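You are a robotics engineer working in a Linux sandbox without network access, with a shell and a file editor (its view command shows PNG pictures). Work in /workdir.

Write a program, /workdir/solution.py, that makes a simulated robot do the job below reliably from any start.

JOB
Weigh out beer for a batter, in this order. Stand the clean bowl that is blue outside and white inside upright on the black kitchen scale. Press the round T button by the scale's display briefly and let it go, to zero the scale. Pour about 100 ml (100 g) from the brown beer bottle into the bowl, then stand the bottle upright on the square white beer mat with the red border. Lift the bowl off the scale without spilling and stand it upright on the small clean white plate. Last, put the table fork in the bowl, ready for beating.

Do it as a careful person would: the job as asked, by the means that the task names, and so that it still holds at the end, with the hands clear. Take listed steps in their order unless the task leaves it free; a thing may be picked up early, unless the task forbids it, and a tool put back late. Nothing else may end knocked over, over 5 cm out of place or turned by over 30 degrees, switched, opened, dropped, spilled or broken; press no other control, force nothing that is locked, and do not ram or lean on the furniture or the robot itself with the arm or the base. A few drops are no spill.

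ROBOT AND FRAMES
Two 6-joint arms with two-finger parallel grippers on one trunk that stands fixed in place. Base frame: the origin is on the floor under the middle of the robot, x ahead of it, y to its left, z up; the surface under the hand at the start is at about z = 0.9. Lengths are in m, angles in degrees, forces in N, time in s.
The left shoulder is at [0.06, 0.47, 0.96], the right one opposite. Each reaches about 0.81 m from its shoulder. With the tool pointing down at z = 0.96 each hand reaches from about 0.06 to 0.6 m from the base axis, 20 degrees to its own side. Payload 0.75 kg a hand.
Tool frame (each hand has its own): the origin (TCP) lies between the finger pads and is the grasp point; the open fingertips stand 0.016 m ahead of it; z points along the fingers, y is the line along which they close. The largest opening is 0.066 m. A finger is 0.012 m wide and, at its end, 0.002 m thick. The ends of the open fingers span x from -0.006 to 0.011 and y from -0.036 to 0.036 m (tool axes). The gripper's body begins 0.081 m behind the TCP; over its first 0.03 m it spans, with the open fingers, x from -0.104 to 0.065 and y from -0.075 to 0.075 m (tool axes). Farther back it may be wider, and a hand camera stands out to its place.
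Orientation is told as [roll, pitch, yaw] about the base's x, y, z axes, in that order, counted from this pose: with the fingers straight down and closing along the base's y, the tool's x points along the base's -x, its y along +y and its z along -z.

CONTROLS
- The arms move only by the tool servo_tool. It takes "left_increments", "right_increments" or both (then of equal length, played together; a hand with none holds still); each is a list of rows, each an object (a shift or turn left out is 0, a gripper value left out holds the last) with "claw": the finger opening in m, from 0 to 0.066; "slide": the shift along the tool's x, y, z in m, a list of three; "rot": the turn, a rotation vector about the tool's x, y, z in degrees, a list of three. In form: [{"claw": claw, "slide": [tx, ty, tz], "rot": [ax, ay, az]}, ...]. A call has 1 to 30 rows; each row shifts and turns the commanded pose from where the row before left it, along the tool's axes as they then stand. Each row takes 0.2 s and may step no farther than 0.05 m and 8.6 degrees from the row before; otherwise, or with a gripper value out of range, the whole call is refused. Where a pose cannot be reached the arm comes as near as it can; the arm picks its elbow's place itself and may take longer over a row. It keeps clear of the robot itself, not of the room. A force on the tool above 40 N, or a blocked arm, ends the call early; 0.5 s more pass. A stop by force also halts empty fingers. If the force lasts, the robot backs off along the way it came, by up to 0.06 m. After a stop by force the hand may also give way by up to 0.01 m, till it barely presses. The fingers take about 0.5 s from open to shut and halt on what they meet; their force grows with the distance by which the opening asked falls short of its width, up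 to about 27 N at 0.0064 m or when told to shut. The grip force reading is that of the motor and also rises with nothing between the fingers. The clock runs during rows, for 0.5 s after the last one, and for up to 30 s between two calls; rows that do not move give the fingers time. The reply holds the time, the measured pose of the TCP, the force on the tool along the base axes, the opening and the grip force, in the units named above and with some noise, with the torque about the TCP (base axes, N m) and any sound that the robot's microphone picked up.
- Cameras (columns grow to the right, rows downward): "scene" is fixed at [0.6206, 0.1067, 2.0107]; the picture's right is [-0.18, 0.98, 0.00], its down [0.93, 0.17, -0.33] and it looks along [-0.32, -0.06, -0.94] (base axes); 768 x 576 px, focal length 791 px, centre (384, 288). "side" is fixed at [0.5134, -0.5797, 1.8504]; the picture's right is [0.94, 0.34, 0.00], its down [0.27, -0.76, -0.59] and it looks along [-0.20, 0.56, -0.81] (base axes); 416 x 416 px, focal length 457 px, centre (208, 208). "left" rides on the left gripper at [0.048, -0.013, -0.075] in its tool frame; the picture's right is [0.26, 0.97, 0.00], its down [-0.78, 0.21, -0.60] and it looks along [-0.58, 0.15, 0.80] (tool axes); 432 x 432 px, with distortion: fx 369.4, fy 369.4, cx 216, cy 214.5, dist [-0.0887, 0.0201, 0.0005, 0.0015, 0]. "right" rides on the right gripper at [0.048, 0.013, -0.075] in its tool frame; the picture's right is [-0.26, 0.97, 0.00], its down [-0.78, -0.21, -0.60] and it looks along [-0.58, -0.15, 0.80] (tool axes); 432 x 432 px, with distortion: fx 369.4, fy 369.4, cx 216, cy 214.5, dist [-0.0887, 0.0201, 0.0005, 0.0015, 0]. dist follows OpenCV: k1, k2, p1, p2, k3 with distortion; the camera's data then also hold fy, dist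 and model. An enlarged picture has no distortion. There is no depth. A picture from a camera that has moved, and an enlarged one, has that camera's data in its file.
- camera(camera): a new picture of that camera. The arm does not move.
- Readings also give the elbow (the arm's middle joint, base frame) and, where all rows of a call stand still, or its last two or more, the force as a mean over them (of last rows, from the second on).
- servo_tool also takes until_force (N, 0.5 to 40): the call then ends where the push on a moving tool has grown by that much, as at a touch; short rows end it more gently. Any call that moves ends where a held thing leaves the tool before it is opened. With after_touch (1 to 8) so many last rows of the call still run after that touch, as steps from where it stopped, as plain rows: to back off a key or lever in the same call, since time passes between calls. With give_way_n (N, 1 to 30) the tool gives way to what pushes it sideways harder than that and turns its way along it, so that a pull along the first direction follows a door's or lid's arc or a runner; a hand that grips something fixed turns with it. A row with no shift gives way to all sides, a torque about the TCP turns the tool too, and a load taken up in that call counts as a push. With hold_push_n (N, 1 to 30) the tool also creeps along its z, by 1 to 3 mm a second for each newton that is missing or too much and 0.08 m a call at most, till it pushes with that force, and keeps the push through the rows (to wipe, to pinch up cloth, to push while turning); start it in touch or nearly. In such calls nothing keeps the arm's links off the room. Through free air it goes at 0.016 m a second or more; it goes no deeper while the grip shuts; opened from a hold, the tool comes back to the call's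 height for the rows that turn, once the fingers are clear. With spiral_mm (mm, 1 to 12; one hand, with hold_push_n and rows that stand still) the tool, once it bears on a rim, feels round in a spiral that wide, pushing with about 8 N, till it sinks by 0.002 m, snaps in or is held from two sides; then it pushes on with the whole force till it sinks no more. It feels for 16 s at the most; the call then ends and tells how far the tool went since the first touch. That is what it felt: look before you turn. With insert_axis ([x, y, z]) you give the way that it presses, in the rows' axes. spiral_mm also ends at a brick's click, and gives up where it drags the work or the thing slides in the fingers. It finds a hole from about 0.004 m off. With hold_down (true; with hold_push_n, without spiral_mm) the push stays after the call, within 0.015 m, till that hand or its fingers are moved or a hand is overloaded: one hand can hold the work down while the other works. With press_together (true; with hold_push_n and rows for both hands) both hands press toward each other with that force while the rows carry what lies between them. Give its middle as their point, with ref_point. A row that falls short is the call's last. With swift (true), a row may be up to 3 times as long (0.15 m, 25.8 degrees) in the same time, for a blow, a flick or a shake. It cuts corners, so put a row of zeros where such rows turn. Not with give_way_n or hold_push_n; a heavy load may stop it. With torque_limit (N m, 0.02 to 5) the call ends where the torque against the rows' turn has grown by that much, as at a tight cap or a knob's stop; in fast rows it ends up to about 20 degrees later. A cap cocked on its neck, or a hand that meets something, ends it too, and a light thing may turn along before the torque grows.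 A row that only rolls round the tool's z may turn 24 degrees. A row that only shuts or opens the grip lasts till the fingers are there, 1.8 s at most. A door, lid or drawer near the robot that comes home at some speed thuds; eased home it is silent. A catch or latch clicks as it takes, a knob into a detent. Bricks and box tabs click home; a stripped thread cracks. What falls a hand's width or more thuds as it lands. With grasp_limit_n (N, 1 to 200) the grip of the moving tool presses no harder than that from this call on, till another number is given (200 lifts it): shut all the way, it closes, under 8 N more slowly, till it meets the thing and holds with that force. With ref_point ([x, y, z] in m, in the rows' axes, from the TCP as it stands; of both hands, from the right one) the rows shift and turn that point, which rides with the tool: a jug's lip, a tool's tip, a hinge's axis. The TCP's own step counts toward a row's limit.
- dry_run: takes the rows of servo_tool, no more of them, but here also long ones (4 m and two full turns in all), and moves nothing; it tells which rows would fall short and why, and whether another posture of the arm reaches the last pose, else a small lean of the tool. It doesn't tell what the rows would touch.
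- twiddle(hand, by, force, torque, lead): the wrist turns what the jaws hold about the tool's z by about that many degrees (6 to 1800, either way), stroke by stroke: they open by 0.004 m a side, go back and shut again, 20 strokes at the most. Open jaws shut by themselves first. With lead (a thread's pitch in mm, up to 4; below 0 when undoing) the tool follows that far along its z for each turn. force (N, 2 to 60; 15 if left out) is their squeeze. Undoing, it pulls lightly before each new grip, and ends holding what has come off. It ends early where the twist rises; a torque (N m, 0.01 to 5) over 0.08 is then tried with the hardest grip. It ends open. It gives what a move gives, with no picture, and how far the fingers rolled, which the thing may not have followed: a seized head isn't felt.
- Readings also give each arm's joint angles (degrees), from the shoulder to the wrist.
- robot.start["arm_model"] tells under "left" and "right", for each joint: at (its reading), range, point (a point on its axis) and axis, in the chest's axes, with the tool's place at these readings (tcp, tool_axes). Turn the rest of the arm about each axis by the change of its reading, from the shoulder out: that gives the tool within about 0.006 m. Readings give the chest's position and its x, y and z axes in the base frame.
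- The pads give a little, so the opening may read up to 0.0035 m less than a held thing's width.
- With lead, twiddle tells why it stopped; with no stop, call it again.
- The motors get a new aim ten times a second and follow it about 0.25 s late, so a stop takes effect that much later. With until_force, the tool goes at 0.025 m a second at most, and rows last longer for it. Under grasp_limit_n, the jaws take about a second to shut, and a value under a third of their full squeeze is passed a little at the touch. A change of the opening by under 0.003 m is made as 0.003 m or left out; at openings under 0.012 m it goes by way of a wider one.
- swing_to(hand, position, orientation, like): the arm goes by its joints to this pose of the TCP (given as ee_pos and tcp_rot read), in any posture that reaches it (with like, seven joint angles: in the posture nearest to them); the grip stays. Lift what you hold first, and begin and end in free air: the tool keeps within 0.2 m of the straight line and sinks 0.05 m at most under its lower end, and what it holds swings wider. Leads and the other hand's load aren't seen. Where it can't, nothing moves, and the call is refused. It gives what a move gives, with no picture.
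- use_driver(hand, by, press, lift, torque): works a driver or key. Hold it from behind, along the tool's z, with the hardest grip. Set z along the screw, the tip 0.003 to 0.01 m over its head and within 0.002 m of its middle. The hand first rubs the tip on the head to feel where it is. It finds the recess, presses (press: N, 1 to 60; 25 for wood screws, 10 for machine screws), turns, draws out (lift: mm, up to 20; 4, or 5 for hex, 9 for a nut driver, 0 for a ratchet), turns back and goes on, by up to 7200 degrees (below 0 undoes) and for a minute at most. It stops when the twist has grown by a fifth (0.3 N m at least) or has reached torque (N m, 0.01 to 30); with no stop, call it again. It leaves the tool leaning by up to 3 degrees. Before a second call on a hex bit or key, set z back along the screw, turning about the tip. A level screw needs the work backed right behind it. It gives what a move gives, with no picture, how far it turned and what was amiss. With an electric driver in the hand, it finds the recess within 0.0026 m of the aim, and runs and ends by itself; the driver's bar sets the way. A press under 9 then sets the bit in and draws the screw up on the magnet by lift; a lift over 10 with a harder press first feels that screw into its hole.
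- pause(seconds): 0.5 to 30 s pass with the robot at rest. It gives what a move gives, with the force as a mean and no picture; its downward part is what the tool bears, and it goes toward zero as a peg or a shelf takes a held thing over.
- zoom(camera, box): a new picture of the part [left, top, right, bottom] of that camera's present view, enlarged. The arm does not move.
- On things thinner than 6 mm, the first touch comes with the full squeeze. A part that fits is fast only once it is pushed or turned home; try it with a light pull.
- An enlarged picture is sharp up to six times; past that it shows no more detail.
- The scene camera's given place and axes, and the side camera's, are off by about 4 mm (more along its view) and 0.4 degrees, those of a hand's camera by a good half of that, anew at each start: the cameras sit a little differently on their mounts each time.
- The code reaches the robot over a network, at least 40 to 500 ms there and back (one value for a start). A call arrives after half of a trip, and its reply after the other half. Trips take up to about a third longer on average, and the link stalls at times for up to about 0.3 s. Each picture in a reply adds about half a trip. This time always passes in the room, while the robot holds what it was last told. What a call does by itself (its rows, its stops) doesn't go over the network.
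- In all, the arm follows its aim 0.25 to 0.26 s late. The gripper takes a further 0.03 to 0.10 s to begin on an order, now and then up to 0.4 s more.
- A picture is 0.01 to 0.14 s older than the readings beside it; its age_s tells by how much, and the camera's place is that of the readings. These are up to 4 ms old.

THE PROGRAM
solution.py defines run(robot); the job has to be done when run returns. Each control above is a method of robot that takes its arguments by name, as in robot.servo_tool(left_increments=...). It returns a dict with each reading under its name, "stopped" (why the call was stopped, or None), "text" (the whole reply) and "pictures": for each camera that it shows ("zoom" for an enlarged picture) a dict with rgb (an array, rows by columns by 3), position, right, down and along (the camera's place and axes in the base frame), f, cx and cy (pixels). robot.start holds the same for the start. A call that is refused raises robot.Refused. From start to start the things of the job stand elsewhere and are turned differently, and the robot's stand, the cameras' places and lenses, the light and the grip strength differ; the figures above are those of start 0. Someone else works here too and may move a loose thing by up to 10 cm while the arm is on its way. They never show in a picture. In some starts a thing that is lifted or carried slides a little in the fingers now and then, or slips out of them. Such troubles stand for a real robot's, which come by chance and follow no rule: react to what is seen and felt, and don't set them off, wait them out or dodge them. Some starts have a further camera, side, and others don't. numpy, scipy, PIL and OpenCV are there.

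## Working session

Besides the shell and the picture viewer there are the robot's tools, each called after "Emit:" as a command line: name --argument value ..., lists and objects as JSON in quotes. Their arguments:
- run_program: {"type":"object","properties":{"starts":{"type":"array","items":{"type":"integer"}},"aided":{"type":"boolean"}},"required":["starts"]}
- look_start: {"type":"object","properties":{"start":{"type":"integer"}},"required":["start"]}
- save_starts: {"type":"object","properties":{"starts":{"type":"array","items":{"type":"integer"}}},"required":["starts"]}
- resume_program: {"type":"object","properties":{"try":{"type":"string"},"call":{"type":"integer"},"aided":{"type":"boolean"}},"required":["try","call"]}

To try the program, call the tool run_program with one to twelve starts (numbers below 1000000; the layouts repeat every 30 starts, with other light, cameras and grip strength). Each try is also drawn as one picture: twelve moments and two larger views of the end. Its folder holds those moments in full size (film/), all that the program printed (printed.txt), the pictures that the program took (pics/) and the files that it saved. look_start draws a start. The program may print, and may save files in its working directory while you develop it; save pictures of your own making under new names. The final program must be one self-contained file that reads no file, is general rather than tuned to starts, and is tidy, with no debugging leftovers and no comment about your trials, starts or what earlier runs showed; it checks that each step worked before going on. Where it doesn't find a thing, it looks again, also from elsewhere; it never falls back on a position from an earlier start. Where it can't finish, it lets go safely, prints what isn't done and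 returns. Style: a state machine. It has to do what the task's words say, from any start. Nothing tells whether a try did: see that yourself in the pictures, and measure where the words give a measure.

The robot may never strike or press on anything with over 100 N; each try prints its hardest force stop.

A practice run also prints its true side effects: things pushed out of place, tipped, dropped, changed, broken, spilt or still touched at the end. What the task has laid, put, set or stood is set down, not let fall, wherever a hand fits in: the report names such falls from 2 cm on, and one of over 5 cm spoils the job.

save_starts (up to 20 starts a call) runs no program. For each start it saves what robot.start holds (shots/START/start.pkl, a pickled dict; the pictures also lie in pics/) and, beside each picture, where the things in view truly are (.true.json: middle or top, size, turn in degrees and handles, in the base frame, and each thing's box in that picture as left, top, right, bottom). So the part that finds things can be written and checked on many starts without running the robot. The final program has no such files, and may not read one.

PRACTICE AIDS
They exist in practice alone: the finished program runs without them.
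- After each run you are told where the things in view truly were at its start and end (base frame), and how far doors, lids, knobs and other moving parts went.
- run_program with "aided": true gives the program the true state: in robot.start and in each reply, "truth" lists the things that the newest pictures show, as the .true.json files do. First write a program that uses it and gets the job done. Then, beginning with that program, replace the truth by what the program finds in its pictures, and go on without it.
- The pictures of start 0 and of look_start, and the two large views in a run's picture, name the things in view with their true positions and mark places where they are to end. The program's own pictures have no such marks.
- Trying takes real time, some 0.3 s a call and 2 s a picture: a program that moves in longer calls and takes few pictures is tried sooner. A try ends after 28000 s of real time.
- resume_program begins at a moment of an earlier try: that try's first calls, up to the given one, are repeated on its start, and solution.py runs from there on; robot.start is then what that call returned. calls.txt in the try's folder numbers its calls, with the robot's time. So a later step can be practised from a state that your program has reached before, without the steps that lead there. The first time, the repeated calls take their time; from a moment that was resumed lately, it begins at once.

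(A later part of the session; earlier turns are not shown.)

```bash
cd /workdir; cat src/p1_base.py src/p2_arm.py
```

```text
"""Weigh out beer for a batter: bowl on the scale, tare, pour, bottle on the mat, bowl on the plate, fork in."""
import copy

import cv2
import numpy as np
from scipy.ndimage import map_coordinates
from scipy.spatial.transform import Rotation

# ---------------------------------------------------------------- geometry

DEG = np.pi / 180
UP = np.array([0.0, 0.0, 1.0])
TOOL_DOWN = np.diag([-1.0, 1.0, -1.0])


def rot_axis(angle, axis):
    """Rotation matrices about a coordinate axis, for any array of angles."""
    angle = np.asarray(angle, float)
    i, j = (axis + 1) % 3, (axis + 2) % 3
    out = np.zeros(angle.shape + (3, 3))
    out[..., axis, axis] = 1
    out[..., i, i] = out[..., j, j] = np.cos(angle)
    out[..., j, i] = np.sin(angle)
    out[..., i, j] = -np.sin(angle)
    return out


def rot_x(angle):
    return rot_axis(angle, 0)


def rot_y(angle):
    return rot_axis(angle, 1)


def rot_z(angle):
    return rot_axis(angle, 2)


def rot_exp(vector):
    return Rotation.from_rotvec(np.reshape(vector, (-1, 3))).as_matrix().reshape(np.shape(vector) + (3,))


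def rot_log(matrix):
    return Rotation.from_matrix(np.reshape(matrix, (-1, 3, 3))).as_rotvec().reshape(np.shape(matrix)[:-1])


def turned(matrix, vector):
    return (matrix @ np.asarray(vector, float)[..., None])[..., 0]


def placed(pose, points):
    """Points given in a pose's own axes, for any array of poses."""
    return points @ np.swapaxes(pose[0], -1, -2) + pose[1][..., None, :]


def compose(first, second):
    return first[0] @ second[0], first[1] + turned(first[0], second[1])


def invert(pose):
    back = np.swapaxes(pose[0], -1, -2)
    return back, -turned(back, pose[1])


def heading(angle):
    angle = np.asarray(angle, float)
    return np.stack([np.cos(angle), np.sin(angle), np.zeros_like(angle)], -1)


def bearing(vector):
    return np.arctan2(vector[..., 1], vector[..., 0])


def wrap(angle):
    return (angle + np.pi) % (2 * np.pi) - np.pi


def norm(vector):
    return np.linalg.norm(vector, axis=-1)


def unit(vector):
    vector = np.asarray(vector, float)
    return vector / (norm(vector)[..., None] + 1e-12)


def at_height(point, z):
    return np.array([point[0], point[1], z])


def grid(*axes):
    return np.stack(np.meshgrid(*axes, indexing="ij"), -1).reshape(-1, len(axes))


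def between(start, end, share, pivot=np.zeros(3)):
    """Poses on the straight way between two poses; the pivot (tool axes) keeps to the straight line."""
    share = np.asarray(share, float)[:, None]
    rot = start[0] @ rot_exp(share * rot_log(start[0].T @ end[0]))
    first, last = start[1] + start[0] @ pivot, end[1] + end[0] @ pivot
    return rot, first + (last - first) * share - rot @ pivot


def smooth(t):
    t = np.clip(t, 0, 1)
    return t * t * (3 - 2 * t)


def eased(count):
    return smooth(np.arange(1, count + 1) / count)


# ---------------------------------------------------------------- arm kinematics

UPPER_ARM = np.array([0.06, 0.0, 0.3])
FOREARM = 0.3
WRIST_TO_TCP = 0.2
JOINT_LOW = np.array([-175, -104, 2, -175, -105, -175]) * DEG
JOINT_HIGH = np.array([175, 70, 178, 175, 126, 175]) * DEG
REAL_JOINTS = [0, 1, 3, 4, 5, 6]
OPEN = 0.066
FINGERTIP = np.array([0.0025, 0.0, 0.016])
FINGER_BALLS, HAND_BALLS = 8, 21


def chain(shoulder, q):
    """Tool axes, TCP, elbow and wrist for any array of joint angles."""
    waist = rot_z(q[..., 0])
    elbow = shoulder + waist @ rot_y(q[..., 1]) @ UPPER_ARM
    fore = waist @ rot_y(q[..., 1] + q[..., 2])
    wrist = elbow + fore[..., 2] * FOREARM
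    rot = fore @ rot_z(q[..., 3]) @ rot_y(q[..., 4]) @ rot_z(q[..., 5])
    return rot, wrist + rot[..., 2] * WRIST_TO_TCP, elbow, wrist


def solve_joints(shoulder, rot, pos, bend):
    """Elbow-up joint angles for any array of poses, NaN where out of reach; bend is the sign of the wrist's pitch."""
    reach = pos - rot[..., 2] * WRIST_TO_TCP - shoulder
    span, upper = norm(reach), norm(UPPER_ARM)
    waist = np.arctan2(reach[..., 1], reach[..., 0])
    lean = np.arctan2(norm(reach[..., :2]), reach[..., 2])
    with np.errstate(invalid="ignore"):
        lift = lean - np.arccos((upper ** 2 + span ** 2 - FOREARM ** 2) / (2 * upper * span))
        fore = lean + np.arccos((FOREARM ** 2 + span ** 2 - upper ** 2) / (2 * FOREARM * span))
    lift = lift - np.arctan2(UPPER_ARM[0], UPPER_ARM[2])
    rest = np.swapaxes(rot_z(waist) @ rot_y(fore), -1, -2) @ rot
    return np.stack([waist, lift, fore - lift,
                     np.arctan2(bend * rest[..., 1, 2], bend * rest[..., 0, 2]),
                     bend * np.arccos(np.clip(rest[..., 2, 2], -1, 1)),
                     np.arctan2(bend * rest[..., 2, 1], -bend * rest[..., 2, 0])], -1)


def hand_balls(opening):
    """The hand as balls in tool axes (x, y, z, radius), the fingers first."""
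    fingers = [(x, side * (opening / 2 + out), z, radius) for side in (-1, 1) for x, out, z, radius in (
        (0.002, 0.001, 0.009, 0.007), (0.0, 0.003, -0.008, 0.009), (-0.002, 0.006, -0.027, 0.013),
        (-0.004, 0.009, -0.052, 0.02))]
    rail = [(x, y, -0.097, 0.022) for x in (-0.018, 0.018) for y in (-0.058, -0.02, 0.02, 0.058)]
    return np.array(fingers + rail + [(0.046, 0, -0.088, 0.028), (-0.045, 0, -0.115, 0.028), (-0.082, 0, -0.103, 0.03),
                                      (0, 0, -0.135, 0.042), (0, 0, -0.17, 0.04)])


def arm_balls(shoulder, q, opening):
    """Centres and radii of the balls that make up hand, forearm and upper arm, for any array of joint angles."""
    rot, pos, elbow, wrist = chain(shoulder, q)
    hand, share = hand_balls(opening), np.linspace(0, 1, 6)[:, None]
    fore = wrist[..., None, :] + share * (elbow - wrist)[..., None, :]
    upper = elbow[..., None, :] + share[1:] * (shoulder - elbow)[..., None, :]
    return (np.concatenate([placed((rot, pos), hand[:, :3]), fore, upper], -2),
            np.r_[hand[:, 3], 0.042, 0.036, 0.04, 0.036, 0.036, 0.05, 0.05, 0.045, 0.045, 0.06, 0.075])


def finger_corners(opening, side):
    """Corners of a block round one finger, in tool axes."""
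    return np.array([(x, side * (opening / 2 + y), z) for z, xs, ys in (
        (0.018, (-0.008, 0.013), (-0.002, 0.005)), (-0.045, (-0.034, 0.016), (-0.002, 0.024))) for x in xs for y in ys])


def strain(q):
    """Cost of a path of postures (last two axes: step, joint); infinite if the arm cannot follow it."""
    with np.errstate(invalid="ignore"):
        margin = np.minimum(q - JOINT_LOW, JOINT_HIGH - q).min((-1, -2)) / DEG
        bent = np.abs(q[..., 4]).min(-1) / DEG
        elbow = q[..., 2].min(-1) / DEG
        jump = np.abs(np.diff(q, axis=-2)).max((-1, -2), initial=0) / DEG
        cost = (np.maximum(25 - margin, 0) / 12) ** 2 + (np.maximum(32 - bent, 0) / 10) ** 2 \
            + (np.maximum(60 - elbow, 0) / 16) ** 2
        return np.where((margin > 5) & (bent > 6) & (elbow > 27) & (jump < 60), cost, np.inf)


# ---------------------------------------------------------------- arm control

class Trouble(Exception):
    """A step did not go as planned."""


class Arm:
    """One arm, moved along true joint paths.

    The motors' readings differ from the true angles by offsets that the world model estimates, and the soft joints
    rest beside their command by a trim that is learnt from the readings.
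    """

    def __init__(self, link, world, name):
        self.link, self.world, self.name = link, world, name
        model = link.robot.start["arm_model"][name]
        self.shoulder = np.add(model["point"][1], link.readings["chest position"])
        self.side = np.sign(self.shoulder[1])
        mirror = np.sign(model["axis"][0][2])
        self.signs = np.array([mirror, 1, 1, mirror, 1, mirror])
        self.aim = self.read_joints()
        self.trim = np.zeros(6)
        self.lost_aim = True

    def reading(self, key):
        return self.link.readings[f"{self.name}_{key}"]

    def read_pose(self):
        rot = Rotation.from_euler("xyz", self.reading("tcp_rot"), degrees=True).as_matrix() @ TOOL_DOWN
        return rot, np.array(self.reading("ee_pos"), float)

    def read_joints(self):
        """The joint readings, refined with the finer reading of the tool's pose."""
        q = np.array(self.reading("joint angles"), float)[REAL_JOINTS] * self.signs * DEG
        rot, pos = self.read_pose()
        rots, places = self.forward(q + np.vstack([np.zeros(6), np.eye(6) * 1e-5]))
        miss = np.hstack([pos - places, 0.3 * rot_log(rot @ np.swapaxes(rots, 1, 2))])
        slope = (miss[0] - miss[1:]).T / 1e-5
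        return q + np.linalg.solve(slope.T @ slope + 0.002 * np.eye(6), slope.T @ miss[0])

    def forward(self, q):
        return chain(self.shoulder, q)[:2]

    def inverse(self, rot, pos, bend=None):
        return solve_joints(self.shoulder, rot, pos, np.sign(self.wanted()[4]) if bend is None else bend)

    def offsets(self):
        return self.world.value(self.name + " joints")

    def joints(self):
        return self.read_joints() + self.offsets()

    def pose(self):
        return self.forward(self.joints())

    def wanted(self):
        return self.aim - self.trim + self.offsets()

    def goal(self):
        return self.forward(self.wanted())

    def width(self):
        return self.reading("width")

    def sag(self):
        """How far the tool hangs below its command."""
        return self.forward(self.aim)[1][2] - self.read_pose()[1][2]

    def rows(self, aims):
        rot, pos = self.forward(np.vstack([self.aim, aims]))
        back = np.swapaxes(rot[:-1], 1, 2)
        slides, turns = turned(back, np.diff(pos, axis=0)), rot_log(back @ rot[1:]) / DEG
        return [{"slide": s.tolist(), "rot": t.tolist()} for s, t in zip(slides, turns)]

    def command(self, aims, claw=None, **options):
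        """Play commanded joint angles, one row each. Returns why the arm did not get to the end, or None."""
        if not np.isfinite(aims).all():
            raise Trouble(f"the {self.name} arm cannot reach there")
        for first in range(0, len(aims), 30):
            part = aims[first:first + 30]
            rows = self.rows(part)
            if claw is not None:
                rows[0]["claw"] = float(claw)
            reply = self.link.call("servo_tool", **{self.name + "_increments": rows}, **options)
            self.aim = part[-1]
            why = reply["stopped"] or next((reply[key] for key in reply if "out of reach" in key), None)
            if why:
                self.aim, self.lost_aim = self.read_joints() + self.trim, True
                return why
        return None

    def follow(self, path, trim=None, **options):
        """Follow true joint angles; with trim, change over to that trim on the way."""
        trim = self.trim if trim is None else trim
        trims = self.trim + eased(len(path))[:, None] * (trim - self.trim)
        self.trim = trim
        return self.command(path - self.offsets() + trims, **options)

    def line(self, rot, pos, pace=0.04, turn=7.0, pivot=np.zeros(3), least=1):
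        """Joint path of a straight move that starts and ends softly; pace and turn are the most for one row."""
        start = self.goal()
        angle = norm(rot_log(start[0].T @ rot))
        count = 1.5 * max((norm(pos - start[1]) + angle * norm(pivot)) / pace, angle / DEG / turn)
        return self.inverse(*between(start, (rot, pos), eased(max(int(np.ceil(count)), least)), pivot))

    def move(self, rot, pos, pace=0.04, turn=7.0, pivot=np.zeros(3), least=1, **options):
        return self.follow(self.line(rot, pos, pace, turn, pivot, least), **options)

    def shift(self, step, **options):
        rot, pos = self.goal()
        return self.move(rot, pos + step, **options)

    def settle(self, tolerance=0.002, tries=3, weights=np.eye(3)):
        """Trim the command until the tool rests where it is wanted; weights says which directions count."""
        for attempt in range(tries):
            miss = self.wanted() - self.joints()
            (rot, pos), (goal_rot, goal_pos) = self.pose(), self.goal()
            if norm(weights @ (goal_pos - pos)) < tolerance and norm(rot_log(goal_rot @ rot.T)) < 6 * tolerance:
                return
            miss = np.clip(miss * (1.0 if attempt == 0 else 0.8), -5 * DEG, 5 * DEG)
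            count = 1 + int(norm(goal_pos - pos) / 0.008)
            self.follow(np.tile(self.wanted(), (count + 1, 1)), self.trim + miss)

    def relax(self):
        """Command the posture in which the arm is, so that it does not jump when it lets go."""
        self.trim = np.zeros(6)
        return self.command(self.aim + eased(3)[:, None] * (self.read_joints() - self.aim))

    def grip(self, opening, rows=1, **options):
        return self.command(np.tile(self.aim, (rows, 1)), claw=opening, **options)

    def swing(self, q):
        """Go by the joints to these true angles, with an empty hand."""
        aim = q - self.offsets()
        rot, pos = self.forward(aim)
        angles = Rotation.from_matrix(rot @ TOOL_DOWN).as_euler("xyz", degrees=True)
        reply = self.link.call("swing_to", hand=self.name, position=pos.tolist(), orientation=angles.tolist(),
                               like=np.insert(aim * self.signs / DEG, 2, 0.0).tolist())
        self.aim, self.trim, self.lost_aim = aim, np.zeros(6), False
        if reply["stopped"] or np.abs(self.read_joints() - aim).max() > 25 * DEG:
            self.aim, self.lost_aim = self.read_joints(), True
            raise Trouble(f"the {self.name} arm did not get where it was sent")


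class Link:
    """The robot with its newest readings."""

    def __init__(self, robot):
        self.robot = robot
        self.readings = robot.start
        self.heard = ""

    def call(self, control, **arguments):
        reply = getattr(self.robot, control)(**arguments)
        if "left_ee_pos" in reply:
            self.readings = reply
            self.heard += reply.get("heard", "")
        return reply

    def wait(self, seconds):
        self.call("pause", seconds=seconds)

    def now(self):
        return self.readings["time_s"]
```

```bash
cd /workdir; cat src/p3_things.py
```

```text
# ---------------------------------------------------------------- the things and how they look

COUNTER = 0.9
RED, GREEN, BLUE = np.eye(3, dtype=np.float32)


def ring(radius, height, count, first=0.0, last=2 * np.pi):
    """Edge points of a level circle, each with its tangent and the way to its bright, inner side."""
    out = heading(first + (last - first) * (np.arange(count) + 0.5) / count)
    return np.stack([radius * out + height * UP, np.cross(UP, out), -out], 1)


def frame(centre, half, count, part, inward=1):
    """Edge points on the middle part of the sides of a level rectangle, bright inside or outside."""
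    return np.array([(centre + (out + share * np.cross(UP, out)) * (*half, 0), np.cross(UP, out), -inward * out)
                     for out in heading(np.arange(4) * np.pi / 2) for share in np.linspace(-part, part, count)])


class Thing:
    """A thing of the job. Its own origin lies under its middle."""

    channel = RED
    full_contrast = 0.25
    yaws = np.zeros(1)
    is_tall = False
    has_edges = True
    stands_on_things = False
    floor, seat, seat_radius, seat_margin = 0.0, np.zeros(3), 0.0, 0.0
    least_score = 0.7
    least_share = 0.55

    def __init__(self):
        self.holder = None
        self.grip_pose = None
        self.last_stand = None

    def posts(self):
        """Upright cylinders (x, y, radius, top) that hold the thing, in its own axes."""
        return [(0, 0, self.radius, self.height)]

    def edges(self, eye):
        """Edges seen from an eye that is given in the thing's own axes."""
        raise NotImplementedError

    def contrasts(self):
        """Pairs of a bright and a dark point by which the thing is searched for."""
        points, _, bright = np.moveaxis(self.edges(UP), 1, 0)
        return np.stack([points + 0.003 * bright, points - 0.003 * bright], 1)

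    def tints(self, red, green, blue):
        """How well each pixel's colour suits the bright and the dark points of those pairs."""
        return np.ones_like(red), np.ones_like(red)

    def candidates(self, places, eye):
        """The poses (x, y, yaw) to try at these places."""
        return np.c_[np.repeat(places, len(self.yaws), 0), np.tile(self.yaws, len(places))]


class Plate(Thing):
    name, radius, height = "plate", 0.0997, 0.0203
    floor, seat, seat_radius, seat_margin = 0.006, 0.006 * UP, 0.07, 0.02

    def edges(self, eye):
        return ring(self.radius, self.height, 72)


class Bowl(Thing):
    name, radius, height = "bowl", 0.0734, 0.0685
    is_tall = stands_on_things = True
    profile = np.array([(0.0, 0.034), (0.015, 0.048), (0.04, 0.066), (0.0685, 0.076)])
    balls = np.vstack([np.c_[ring(0.052, 0.04, 8)[:, 0], np.full(8, 0.028)], (0, 0, 0.03, 0.04)])
    wall_lean, opening, held_width = 15 * DEG, OPEN, (0.003, 0.022)

    def edges(self, eye):
        return ring(self.radius, self.height, 72)

    def grasp(self, side, flip, pitch):
        """The tool's pose, from the bowl's foot, for a pinch across the rim on that side."""
        wall = rot_z(side) @ rot_y(self.wall_lean)
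        return (wall @ rot_z(flip * np.pi / 2) @ TOOL_DOWN @ rot_y(pitch),
                0.0725 * heading(side) + self.height * UP - 0.012 * wall[..., 2])


class Mat(Thing):
    name, radius, height, channel, full_contrast = "mat", 0.06, 0.002, GREEN, 0.15
    floor, seat, seat_radius, seat_margin = 0.002, 0.002 * UP, 0.05, 0.016
    yaws = np.arange(0, 90, 7.5) * DEG

    def edges(self, eye):
        return np.vstack([frame(self.height * UP, (half, half), 7, 0.72, inward)
                          for half, inward in ((0.047, 1), (0.0415, -1), (0.0362, 1))])

    def contrasts(self):
        return np.stack([frame(self.height * UP, (half, half), 7, 0.75)[:, 0] for half in (0.031, 0.039)], 1)

    def tints(self, red, green, blue):
        return np.ones_like(red), np.interp(red / np.maximum(green, blue), (1.08, 1.25), (0, 1))


class Scale(Thing):
    name, radius, height, channel, full_contrast = "scale", 0.125, 0.018, GREEN, 0.45
    yaws = np.arange(-48, 49, 8) * DEG
    display, display_half = np.array([-0.086, 0.0, 0.0185]), np.array([0.012, 0.03])
    button = np.array([-0.086, -0.055, 0.021])
    floor, seat, seat_radius, seat_margin = 0.018, np.array([0.018, 0.0, 0.018]), 0.085, 0.018

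    def posts(self):
        return [(x, y, 0.06, self.height) for x in (-0.06, 0.0, 0.06) for y in (-0.035, 0.035)]

    def edges(self, eye):
        return frame(self.display, self.display_half, 12, 0.85)

    def contrasts(self):
        lit = frame(self.display, self.display_half - 0.003, 6, 0.8)[:, 0]
        return np.vstack([np.stack([lit, frame(self.display, self.display_half + gap, 6, 0.8)[:, 0]], 1)
                          for gap in (0.0035, 0.009)])

    def tints(self, red, green, blue):
        return np.interp(green, (0.35, 0.55), (0, 1)) * np.interp(green / red, (0.95, 0.99), (0, 1)), np.ones_like(red)


class Bottle(Thing):
    name, radius, height = "bottle", 0.0295, 0.207
    is_tall = stands_on_things = True
    channel, full_contrast, least_share, least_score = BLUE, 0.5, 0.4, 0.6
    profile = np.array([(0.0, 0.0295), (0.109, 0.0295), (0.118, 0.0285), (0.124, 0.0266), (0.13, 0.0234),
                        (0.136, 0.02), (0.143, 0.0182), (0.155, 0.0171), (0.183, 0.0134), (0.207, 0.0128)])
    label_top, collar = 0.1013, (0.1545, 0.187)
    balls = np.array([(0, 0, height, radius) for height, radius in (
        (0.022, 0.034), (0.06, 0.032), (0.1, 0.032), (0.14, 0.022), (0.17, 0.018), (0.196, 0.016))])
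    opening, held_width = OPEN, (0.05, 0.063)

    def posts(self):
        return [(0, 0, self.radius, 0.13), (0, 0, 0.018, self.height)]

    def grasp(self, side, pitch):
        """The tool's pose, from the bottle's foot, for a grip round the body that points that way."""
        return rot_z(side) @ rot_y(pitch - np.pi / 2) @ TOOL_DOWN, 0.09 * UP + 0 * heading(side)

    def radius_at(self, height):
        return np.interp(height, *self.profile.T)

    def edges(self, eye):
        facing, rise = bearing(eye), np.arctan2(eye[2] - 0.12, norm(eye[:2]))

        def band(height, count, spread, bright):
            points = ring(self.radius_at(height), height, count, facing - spread, facing + spread)
            points[:, 2] = bright * UP + 0.5 * points[:, 2] * (bright > 0)
            return points

        parts = [band(self.collar[0], 14, 1.1, 1)]
        if rise < 60 * DEG:
            parts.append(band(self.collar[1], 8, 0.9, -1))
        if rise < -30 * DEG:
            parts.append(band(self.label_top, 14, 0.9, -1))
        if rise < 35 * DEG:
            heights = np.r_[np.linspace(0.03, 0.108, 14), np.linspace(0.11, 0.152, 18), np.linspace(0.186, 0.2, 3)]
            radii = self.radius_at(heights)
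            slopes = (self.radius_at(heights + 0.002) - self.radius_at(heights - 0.002)) / 0.004
            grazing = (radii + slopes * (eye[2] - heights)) / norm(eye[:2])
            for side in (-1, 1):
                out = heading(facing + side * np.arccos(np.clip(grazing, -1, 1)))
                outline = np.stack([radii[:, None] * out + heights[:, None] * UP, UP + slopes[:, None] * out, out], 1)
                parts.append(outline[np.abs(grazing) < 0.8])
        return np.vstack(parts)

    def contrasts(self):
        label = ring(0.0163, 0.166, 9, -1.5, 1.5)[:, 0]
        glass = (ring(radius, height, 9, -1.5, 1.5)[:, 0] for radius, height in (
            (0.022, 0.133), (0.0275, 0.12), (0.005, 0.202)))
        return np.vstack([np.stack([label, dark], 1) for dark in glass])

    def tints(self, red, green, blue):
        return np.interp(green / red, (0.98, 1.06), (0, 1)), np.interp(red / green, (0.95, 1.1), (0.3, 1))

    def candidates(self, places, eye):
        return np.c_[places, bearing(eye[:2] - places)]


class Fork(Thing):
    """Its x runs toward the tines."""

    name, radius, height = "fork", 0.1, 0.014
    has_edges = False
    yaws = np.arange(0, 360, 4) * DEG
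    least_score = 0.4
    # Along the fork: place, half width and height, in millimetres.
    profile = np.array([(-102, 0, 2), (-100, 4.5, 2), (-96, 7.5, 2), (-88, 9, 2.5), (-75, 8.5, 4), (-60, 7.3, 6.3),
                        (-40, 5.8, 9.3), (-20, 4.5, 11.5), (0, 3.3, 11.8), (10, 3, 10.8), (20, 3.8, 8.5), (25, 6.5, 7),
                        (30, 10.5, 5.3), (35, 12.5, 4), (45, 13.2, 2.5), (60, 12.5, 3), (80, 10.3, 7.5),
                        (101, 7.5, 13.5)]) / 1000
    balls = np.array([(x, 0, 0.008, 0.013) for x in np.linspace(-0.093, 0.093, 7)])
    tips = np.array([0.101, 0.0, 0.0125])
    opening, held_width = 0.032, (0.0012, 0.016)

    def posts(self):
        return []

    def outline(self, first, last, count, breadth=1.0):
        """Points on one side of the fork, each with its tangent; a breadth below 1 gives lines inside it."""
        x = np.linspace(first, last, count)[:, None] / 1000 + (0, -0.001, 0.001)
        points = np.stack([x] + [np.interp(x, self.profile[:, 0], column) for column in self.profile.T[1:]], -1)
        points = points * (1, breadth, 1)
        return np.stack([points[:, 0], unit(points[:, 2] - points[:, 1])], 1)

    def parts(self):
        """The lines by which it is known, part by part, and last the places where no such lines run."""
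        mirror = (1, -1, 1)
        handle, shoulder, end = self.outline(-88, 5, 10), self.outline(23, 33, 5), self.outline(-101.3, -96, 4)
        tines = np.vstack([self.outline(56, 96, 4, breadth) for breadth in (0.2, 0.6, 0.95)])
        blank = np.vstack([self.outline(-90, 10, 6) + ((0, 0.007, 0), (0, 0, 0)), self.outline(-85, -65, 3, 0.15),
                           [((x, y, 0.005), (1, 0, 0)) for x in (-0.112, 0.112) for y in (0.002, 0.007)]])
        return [handle, handle * mirror, shoulder, shoulder * mirror] + [
            np.vstack([part, part * mirror]) for part in (end, tines, blank)]

    def grasp(self, flip, pitch):
        """The tool's pose, in the fork's axes, for a pinch across the neck with the fingertips just off the counter."""
        rot = rot_y(pitch) @ rot_z((1 - flip) * np.pi / 2) @ TOOL_DOWN
        lift = 0.0025 + 0.007 * np.abs(np.sin(pitch))
        return rot, lift * UP + (0.003, 0, 0) - rot @ FINGERTIP

    def lying_in_bowl(self, way):
        """Its pose, from the bowl's foot, with the tines low on the far wall and the handle on the rim."""
        rot = rot_z(way) @ rot_y(26 * DEG)
        return rot, 0.042 * heading(way) + 0.02 * UP - rot @ self.tips
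```

```bash
cd /workdir; cat src/p4_world.py src/p5_display.py src/p5b_fork.py
```

```text
# ---------------------------------------------------------------- seeing

class View:
    """One picture, with the arms' readings at that moment. Its pose is kept up to date by the world model."""

    def __init__(self, camera, picture, arms):
        self.camera = camera
        self.rgb = cv2.GaussianBlur(picture["rgb"].astype(np.float32), (0, 0), 0.7)
        axes = np.array([picture[key] for key in ("right", "down", "along")], float).T
        self.pose = self.given = rot_exp(rot_log(axes)), np.array(picture["position"], float)
        self.focal = np.array([picture["f"], picture.get("fy", picture["f"])], float)
        self.centre = np.array([picture["cx"], picture["cy"]], float) - 0.5
        self.size = np.array(self.rgb.shape[1::-1])
        self.distortion = picture.get("dist")
        self.note_arms(arms)

    def note_arms(self, arms):
        self.joints = {name: arm.read_joints() for name, arm in arms.items()}
        self.openings = {name: arm.width() for name, arm in arms.items()}

    def pixels(self, local):
        """Pixels of points that are given in the camera's axes."""
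        flat = local[..., :2] / np.maximum(local[..., 2:], 1e-3)
        if self.distortion is not None:
            k1, k2, p1, p2, _ = self.distortion
            x, y = np.moveaxis(np.clip(flat, -3, 3), -1, 0)
            square = np.minimum(x * x + y * y, 2)
            gain = 1 + square * (k1 + square * k2)
            flat = np.stack([x * gain + 2 * p1 * x * y + p2 * (square + 2 * x * x),
                             y * gain + p1 * (square + 2 * y * y) + 2 * p2 * x * y], -1)
        return flat * self.focal + self.centre

    def local(self, points):
        return (points - self.pose[1]) @ self.pose[0]

    def project(self, points):
        return self.pixels(self.local(points))

    def balanced(self):
        """The colours as shares of the picture's white."""
        light = self.rgb.sum(-1)
        return (self.rgb + 1) / np.median(self.rgb[light >= np.percentile(light, 97)] + 1, axis=0)

    def within(self, pixels, margin=2):
        return ((pixels > margin) & (pixels < self.size - 1 - margin)).all(-1)


def sample(image, pixels, order=1):
    return map_coordinates(image, [pixels[..., 1], pixels[..., 0]], order=order, mode="nearest")


def contrast(bright, dark):
    return (bright - dark) / (np.abs(bright) + np.abs(dark) + 30)


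def agreement(view, image, free, bright, dark, full_contrast=0.25, tints=None):
    """How well pairs of pixels are bright and dark, from 0 to 1; pairs that cannot be seen count a little."""
    score = np.clip(contrast(sample(image, bright), sample(image, dark)) / full_contrast, 0, 1)
    if tints is not None:
        score = score * sample(tints[0], bright, 0) * sample(tints[1], dark, 0)
    return np.where(view.within(bright) & view.within(dark) & (sample(free, bright, 0) > 0), score, 0.35)


class Outline:
    """The edges of one thing as they are expected in one view."""

    def __init__(self, world, view, thing, state):
        self.world, self.view, self.thing = world, view, thing
        pose = world.seen_pose(view, thing, state)
        self.points, tangents, bright = np.moveaxis(thing.edges(invert(pose)[1]), 1, 0)
        local = placed(pose, self.points)
        self.at = view.pixels(local)
        along, toward = (view.pixels(placed(pose, self.points + 1e-4 * way)) - self.at for way in (tangents, bright))
        normals = unit(along[:, ::-1] * (1, -1))
        self.normals = normals * np.sign((normals * toward).sum(1, keepdims=True))
        self.noise = np.hypot(0.5, 0.0004 * view.focal[0] / np.maximum(local[:, 2], 0.03))
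        self.image, self.free = view.rgb @ thing.channel, world.free_of_cover(view, thing)
        self.visible = view.within(self.at, 4) & (sample(self.free, self.at, 0) > 0)

    def predicted(self, states):
        return self.view.pixels(placed(self.world.seen_pose(self.view, self.thing, states), self.points))

    def score(self, states, reach):
        at, step = self.predicted(states)[:, ::2], (self.normals * self.noise[:, None] * reach)[::2]
        return agreement(self.view, self.image, self.free, at + step, at - step).sum(1)

    def measure(self, reach):
        """Offsets of the picture's edges along the normals, and which of them are there at all."""
        steps = np.arange(-reach - 2, reach + 2.1, 0.5)
        profile = sample(self.image, self.at[:, None] + (self.normals * self.noise[:, None])[:, None] * steps[:, None])
        rise, steps = profile[:, 6:] - profile[:, :-6], steps[3:-3]
        best = (rise * np.exp(-0.5 * (steps / reach) ** 2))[:, 1:-1].argmax(1) + 1
        rows = np.arange(len(best))
        near = np.abs(np.arange(len(steps)) - best[:, None]) <= 4
        weights = np.maximum(rise - 0.6 * rise[rows, best][:, None], 0) * near + 1e-9
        clear = contrast(profile[rows, best + 6], profile[rows, best]) > 0.07
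        return self.noise * (weights * steps).sum(1) / weights.sum(1), clear & self.visible


class World:
    """Joint estimate of the arms' joint offsets, the cameras' mounting errors and the poses of the things.

    Each picture updates it as an iterated Kalman filter, from the edges of the things in view.
    """

    def __init__(self):
        self.arms, self.things, self.blocks = {}, [], {}
        self.mean, self.cov = np.zeros(0), np.zeros((0, 0))
        self.random = np.random.default_rng(0)
        for hand in ("left", "right"):
            self.reset(hand + " joints", 0, np.array([0.9, 0.6, 0.6, 2.3, 2.3, 2.3]) * DEG)
            self.reset(hand, 0, [0.2 * DEG] * 3 + [0.0017, 0.0017, 0.0033])
        for camera in ("scene", "side"):
            self.reset(camera, 0, [0.35 * DEG] * 3 + [0.004, 0.004, 0.008])

    def reset(self, name, mean, spread):
        if name not in self.blocks:
            self.blocks[name] = np.arange(len(spread)) + len(self.mean)
            self.mean, self.cov = np.pad(self.mean, (0, len(spread))), np.pad(self.cov, (0, len(spread)))
        block = self.blocks[name]
        self.mean[block] = mean
        self.cov[block, :] = self.cov[:, block] = 0
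        self.cov[block, block] = np.square(spread)

    def loosen(self, name, spread):
        self.cov[self.blocks[name], self.blocks[name]] += np.square(spread)

    def value(self, name, state=None):
        return (self.mean if state is None else state)[..., self.blocks[name]]

    def doubt(self, thing):
        """How unsure the thing's place on the counter is."""
        block = self.blocks[thing.name][:2]
        return np.sqrt(np.linalg.eigvalsh(self.cov[np.ix_(block, block)])[-1])

    def put(self, thing, place, yaw=0.0, spread=0.005):
        """From now on the thing stands upright at about this place."""
        thing.holder = None
        turn = 4 * DEG if len(thing.yaws) > 1 else 1e-4
        self.reset(thing.name, [*place, 0, 0, yaw], [spread, spread, 3e-4, 1e-3, 1e-3, turn])
        if thing not in self.things:
            self.things.append(thing)

    def support(self, thing, spot):
        """The height of what a thing would stand on at this spot."""
        return max([COUNTER] + [COUNTER + other.floor for other in self.things
                                if other.floor and thing.stands_on_things
                                and norm(self.place(other, other.seat)[:2] - spot) < other.seat_radius])

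    def attach(self, thing, arm, shift):
        """From now on the thing rides with this hand, whose closing has shifted it a little."""
        thing.last_stand = self.place(thing)
        thing.holder, thing.grip_pose = arm, arm.pose()
        self.reset(thing.name, self.value(thing.name) + np.r_[shift, 0, 0, 0], [0.002] * 3 + [1 * DEG] * 2 + [1e-4])

    def other(self, arm):
        return next(other for other in self.arms.values() if other is not arm)

    def load_of(self, arm):
        return next((thing for thing in self.things if thing.holder is arm), None)

    def in_hand(self, thing):
        """A held thing's pose in the tool's axes."""
        return compose(invert(thing.holder.pose()), self.pose(thing))

    def hand_pose(self, name, joints, state):
        return self.arms[name].forward(joints + self.value(name + " joints", state))

    def pose(self, thing, view=None, state=None):
        values = self.value(thing.name, state)
        pose = rot_x(values[..., 3]) @ rot_y(values[..., 4]) @ rot_z(values[..., 5]), values[..., :3]
        if thing.holder is None:
            return pose
        joints = thing.holder.read_joints() if view is None else view.joints[thing.holder.name]
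        return compose(self.hand_pose(thing.holder.name, joints, state), compose(invert(thing.grip_pose), pose))

    def place(self, thing, point=np.zeros(3)):
        rot, pos = self.pose(thing)
        return pos + rot @ point

    def camera_pose(self, view, state=None):
        pose = view.given
        if view.camera in self.arms:
            joints = view.joints[view.camera]
            mount = compose(invert(self.arms[view.camera].forward(joints)), pose)
            pose = compose(self.hand_pose(view.camera, joints, state), mount)
        error = self.value(view.camera, state) + self.value("picture", state)[..., :6]
        return compose(pose, (rot_exp(error[..., :3]), error[..., 3:]))

    def seen_pose(self, view, thing, state):
        return compose(invert(self.camera_pose(view, state)), self.pose(thing, view, state))

    def admit(self, view):
        """Begin with a new picture, which has a small error of its own in pose and in where its edges lie."""
        turn, shift = (0.12 * DEG, 0.0008) if view.camera in self.arms else (0.02 * DEG, 0.0002)
        self.reset("picture", 0, [turn] * 3 + [shift] * 3 + [0.4])
        view.pose = self.camera_pose(view)

    def free_of_cover(self, view, thing=None):
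        """Mask of the pixels where neither the robot nor another tall thing can hide this thing."""
        free = np.ones(view.rgb.shape[:2], np.uint8)

        def block(points):
            local = view.local(points)
            if local[:, 2].min() > 0.003:
                cv2.fillConvexPoly(free, cv2.convexHull(np.round(view.pixels(local)).astype(np.int32)), 0)

        for name, arm in self.arms.items():
            q = view.joints[name] + self.value(name + " joints")
            for side in (-1, 1):
                block(placed(arm.forward(q), finger_corners(view.openings[name], side)))
            if name != view.camera:
                disc = ring(1, 0, 12)[:, 0] @ view.pose[0].T
                for centre, radius in zip(*arm_balls(arm.shoulder, q, view.openings[name])):
                    block(centre + disc * (radius + 0.006))
        for other in self.things:
            if other.is_tall and other is not thing:
                rings = [ring(radius + 0.003, height, 16)[:, 0] for height, radius in other.profile]
                for lower, upper in zip(rings, rings[1:]):
                    block(placed(self.pose(other, view), np.vstack([lower, upper])))
        return free

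    def search(self, view, thing, low, high, height):
        """The best pose (x, y, yaw) of an upright thing within a rectangle, with its score."""
        image, free = view.rgb @ thing.channel, self.free_of_cover(view, thing)
        tints = thing.tints(*np.moveaxis(view.balanced(), -1, 0))
        pairs = self.random.permutation(thing.contrasts())

        def scores(poses, part):
            points = placed((rot_z(poses[:, 2]), np.c_[poses[:, :2], np.full(len(poses), height)]), part.reshape(-1, 3))
            pixels = view.project(points)
            return agreement(view, image, free, pixels[:, ::2], pixels[:, 1::2], thing.full_contrast, tints).sum(1)

        places = grid(*(np.arange(a, b, 0.003) for a, b in zip(low, high)))
        poses = thing.candidates(places, view.pose[1])
        poses[:, :2] -= turned(rot_z(poses[:, 2]), pairs[:, 0].mean(0))[:, :2] * (len(thing.yaws) > 1)
        total = np.zeros(len(poses))
        for part in np.array_split(pairs, len(pairs) // 4):
            total = total + np.concatenate([scores(some, part) for some in np.array_split(poses, 1 + len(poses) // 50000)])
            keep = np.argsort(-total)[:max(len(total) // 4, 1500)]
            poses, total = poses[keep], total[keep]
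        return poses[0], total[0] / len(pairs)

    def rough_state(self, view, things):
        """The state, drawn from the present estimate, whose edges fit the picture best."""
        outlines = [Outline(self, view, thing, self.mean) for thing in things]
        values, vectors = np.linalg.eigh(self.cov)
        root, best = vectors * np.sqrt(np.maximum(values, 0)), self.mean
        for spread, count, reach in ((1.4, 2500, 8), (0.4, 600, 5), (0.15, 300, 3)):
            states = best + spread * self.random.standard_normal((count, len(best))) @ root.T
            states[0] = best
            best = states[sum(outline.score(states, reach) for outline in outlines).argmax()]
        return best

    def fit(self, view, things, state):
        """One iterated update from a rough state: the new state and covariance, and the share of edges found."""
        for reach in (10, 7, 5, 4, 4):
            view.pose = self.camera_pose(view, state)
            slopes, misses, weights, shares = [], [], [], {}
            for thing in things:
                outline = Outline(self, view, thing, state)
                offsets, found = outline.measure(reach)
                moved = outline.predicted(state + 1e-5 * np.eye(len(state))) - outline.at
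                slope = (moved * outline.normals).sum(-1).T / 1e-5
                slope[:, self.blocks["picture"][6]] = 1
                miss = offsets - self.value("picture", state)[6]
                ratio = miss / outline.noise
                slopes.append(slope)
                misses.append(miss)
                weights.append(found * min(1, 30 / max(found.sum(), 1)) / outline.noise ** 2
                               / (1 + (4 * ratio / reach) ** 2) ** 2)
                shares[thing] = (found & (np.abs(ratio) < 2.2)).sum() / max(outline.visible.sum(), 16)
            root = np.sqrt(np.concatenate(weights))
            slope, miss = np.vstack(slopes) * root[:, None], np.concatenate(misses) * root
            gain = np.linalg.solve(np.eye(len(state)) + self.cov @ slope.T @ slope, self.cov)
            pull = slope.T @ (miss + slope @ (state - self.mean))
            state = self.mean + gain @ pull
        surprise = (state - self.mean) @ (pull - slope.T @ slope @ (state - self.mean))
        return state, (gain + gain.T) / 2, shares, surprise

    def update(self, view, things=None):
        """Learn from a picture. Returns the things that it shows where they are thought to be."""
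        self.admit(view)
        things = things or [thing for thing in self.things if thing.holder is None and thing.has_edges]
        things = [thing for thing in things if Outline(self, view, thing, self.mean).visible.sum() >= 8]
        while things:
            state, cov, shares, surprise = self.fit(view, things, self.rough_state(view, things))
            worst = min(things, key=lambda thing: shares[thing] / thing.least_share)
            if shares[worst] >= worst.least_share and surprise < 45:
                self.mean, self.cov = state, cov
                break
            things.remove(worst)
        view.pose = self.camera_pose(view)
        return things


# ---------------------------------------------------------------- the scale's display

GLYPH_ART = """\
   .+..   |   ...    |   .++.   |   ...    |     ...  | ........ |   .++.   |......... |   .++.   |   .+.    |  +##+.+#+|
 .#####+  |  +###.   | .#####+  | .#####+  |    +###  |.#######+ |  +#####  |######### | +######  | +#####.  | ###++###+|
 ###++##. | +####.   |.###++##+ | ###+###+ |   .####  |.##.....  | +##++##+ |.+++++### |.##+..##+ |.##+.###. |.##+  .##+|
.##.  ##+ |.#+.##.   |.##.  ### |.##   ### |   +####  |.##       |.##.  ... |      ##. |+##   ### |+##   ##+ |+##    ##+|
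+##   +## |   .##.   |      +## |      +#+ |  .#++##  |.##       |.##       |     +#+  |+##   ##+ |##+   +## |+##    ##+|
+##   +## |   .##.   |     .##+ |     .##. |  ## +##  |.##+###+  |+##.+++.  |    .##   | ##+..##. |##+   +## |+##    ##+|
+##   .## |   .##.   |    .###  |   +###.  | +#. .##  |+#######+ |+#######. |    ##+   |  #####.  |+##. .### |+##    ##+|
+##   .## |   .##.   |   .###.  |   +###+  |.#+  .##  |.++.  ### |+##+ .### |   .##    | ###++##. | ######## |.##+  +##+|
+##   +## |   .##.   |  .##+    |      ##+ |##.  +##. |      .##.|+##   .## |   ##+    |+##   +## | .+##++## | +#######+|
.##   +## |   .##.   | .##+     |      .## |#########+|      .##.|+##   .## |  .##.    |##+   .##.|      +#+ |  +##+ ##+|
.##.  ##+ |   .##.   |.##+      |+##   +## |+++++###+.|+#+   +## |.##.  +## |  +##     |###   +## |.++   ##+ |       ##+|
 +##++##. | .++###+. |+###+++++ |.###++##+ |     .##  |.##+.+##+ | ###.+##+ |  +##     |+##+..##+ |.##+.###  | +#+  .##.|
  #####.  |.########.|+######## | .#####+  |     .##  | +#####+  |  #####+  |  ##+     | +######  | +#####.  | +######+ |
   ...    | ........ | ........ |   ....   |      ..  |   ...    |   ....   |  ..      |   ....   |   ...    |  .++++.  |"""
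GLYPHS = [cv2.GaussianBlur(cv2.resize(np.float32([[" .+#".index(mark) for mark in line.split("|")[index]]
                                                  for line in GLYPH_ART.split("\n")]), (20, 28)), (0, 0), 0.7)
          for index in range(11)]
DIGIT_WIDTH = 0.556


def read_display(view, scale_pose):
    """The grams on the display, or None if they cannot be read for sure. The text is centred and shrinks to fit."""
    image = view.rgb @ GREEN
    cell = grid(np.arange(36) - 17.5, np.arange(28) - 13.5) * DIGIT_WIDTH / 20

    def likeness(across, down, size):
        flat = (cell + (down, across)) * size - (0.0022, 0)
        ink = -sample(image, view.project(placed(scale_pose, Scale.display - np.c_[flat, np.zeros(len(flat))])))
        return np.array([cv2.matchTemplate(ink.reshape(36, 28), glyph, cv2.TM_CCOEFF_NORMED).max() for glyph in GLYPHS])

    readings = []
    for count in (1, 2, 3):
        width = DIGIT_WIDTH * count + 0.889
        size = min(0.021, 0.051 / width)
        digits = np.array([likeness((k + 0.5) * DIGIT_WIDTH - width / 2, 0, size)[:10] for k in range(count)])
        ranked = np.sort(digits)
        fit = min(ranked[:, -1].min(), likeness(width / 2 - 0.305, 0.19, size)[10])
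        if fit > 0.8 and (ranked[:, -1] - ranked[:, -2]).min() > 0.02:
            readings.append((fit, int("".join(map(str, digits.argmax(1))))))
    return max(readings)[1] if readings else None


# ---------------------------------------------------------------- the fork, which mirrors its surroundings

class Lines:
    """The direction of the lines in a picture, whichever of their sides is the bright one."""

    def __init__(self, view, free, point):
        self.view, self.free = view, free
        self.pixels_per_metre = view.focal[0] / norm(point - view.pose[1])
        grey = np.log(cv2.GaussianBlur(view.rgb.mean(-1), (0, 0), 0.0002 * self.pixels_per_metre) + 12)
        slope = cv2.Sobel(grey, -1, 1, 0) + 1j * cv2.Sobel(grey, -1, 0, 1)
        self.field = -slope ** 2 / (np.abs(slope) ** 2 + (EPS * np.median(np.abs(slope))) ** 2 + 1e-6)

    def smoothed(self, width):
        real, imaginary = (cv2.GaussianBlur(part, (0, 0), width * self.pixels_per_metre)
                           for part in (self.field.real, self.field.imag))
        return (real + 1j * imaginary) * self.free

    def along(self, field, points, ways):
        """How clearly lines run along these ways at these points, from -1 (across) to 1."""
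        at = self.view.project(points)
        step = unit(self.view.project(points + 0.001 * ways) - at) @ (1, -1j)
        column, row = np.moveaxis(np.clip(np.round(at), 0, self.view.size - 1).astype(int), -1, 0)
        return (field[row, column] * step ** 2).real * self.view.within(at)

    def part_scores(self, field, parts, poses):
        rot, pos = rot_z(poses[:, 2]), np.c_[poses[:, :2], np.full(len(poses), COUNTER)]
        found = [self.along(field, placed((rot, pos), part[:, 0]), part[:, 1] @ np.swapaxes(rot, 1, 2)) for part in parts]
        return np.stack([part.mean(1) for part in found[:-1]] + [np.maximum(found[-1], 0).mean(1)], 1)

    def scores(self, field, parts, poses):
        found = self.part_scores(field, parts, poses)
        return np.exp(np.log(np.maximum(found[:, :-1], 0) + 0.08) @ W) * (1 - found[:, -1])

    def guesses(self, low, high):
        """Poses that put the tines on the most clearly striped places within a rectangle."""
        places = grid(*(np.arange(a, b, 0.0035) for a, b in zip(low, high)))
        yaws = np.arange(0, 180, 3) * DEG
        field, tines = self.smoothed(0.006), np.c_[places, np.full(len(places), COUNTER + 0.006)]
        stripes = np.array([self.along(field, tines, heading(yaw)) for yaw in yaws])
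        best = np.argsort(-stripes.max(0))[:len(places) // 4]
        yaw = (yaws[stripes.argmax(0)[best], None] + (np.array([-3, 0, 3, 177, 180, 183]) * DEG)).ravel()
        return np.c_[np.repeat(places[best], 6, 0) - 0.075 * heading(yaw)[:, :2], yaw]

    def best_pose(self, parts, poses):
        """The best pose (x, y, yaw) near any of these, with its score."""
        for width, keep, step in ((0.0016, 60, 0.002), (0.001, 20, 0.001), (0.0007, 4, 0.0005), (0.0007, 1, 0)):
            field = self.smoothed(width)
            scores = np.concatenate([self.scores(field, parts, some) for some in np.array_split(poses, 1 + len(poses) // 3000)])
            best = poses[np.argsort(-scores)[:keep]]
            poses = (best[:, None] + grid(*[[0, -2, -1, 1, 2]] * 3) * (step, step, 10 * step)).reshape(-1, 3)
        return best[0], scores.max()
```

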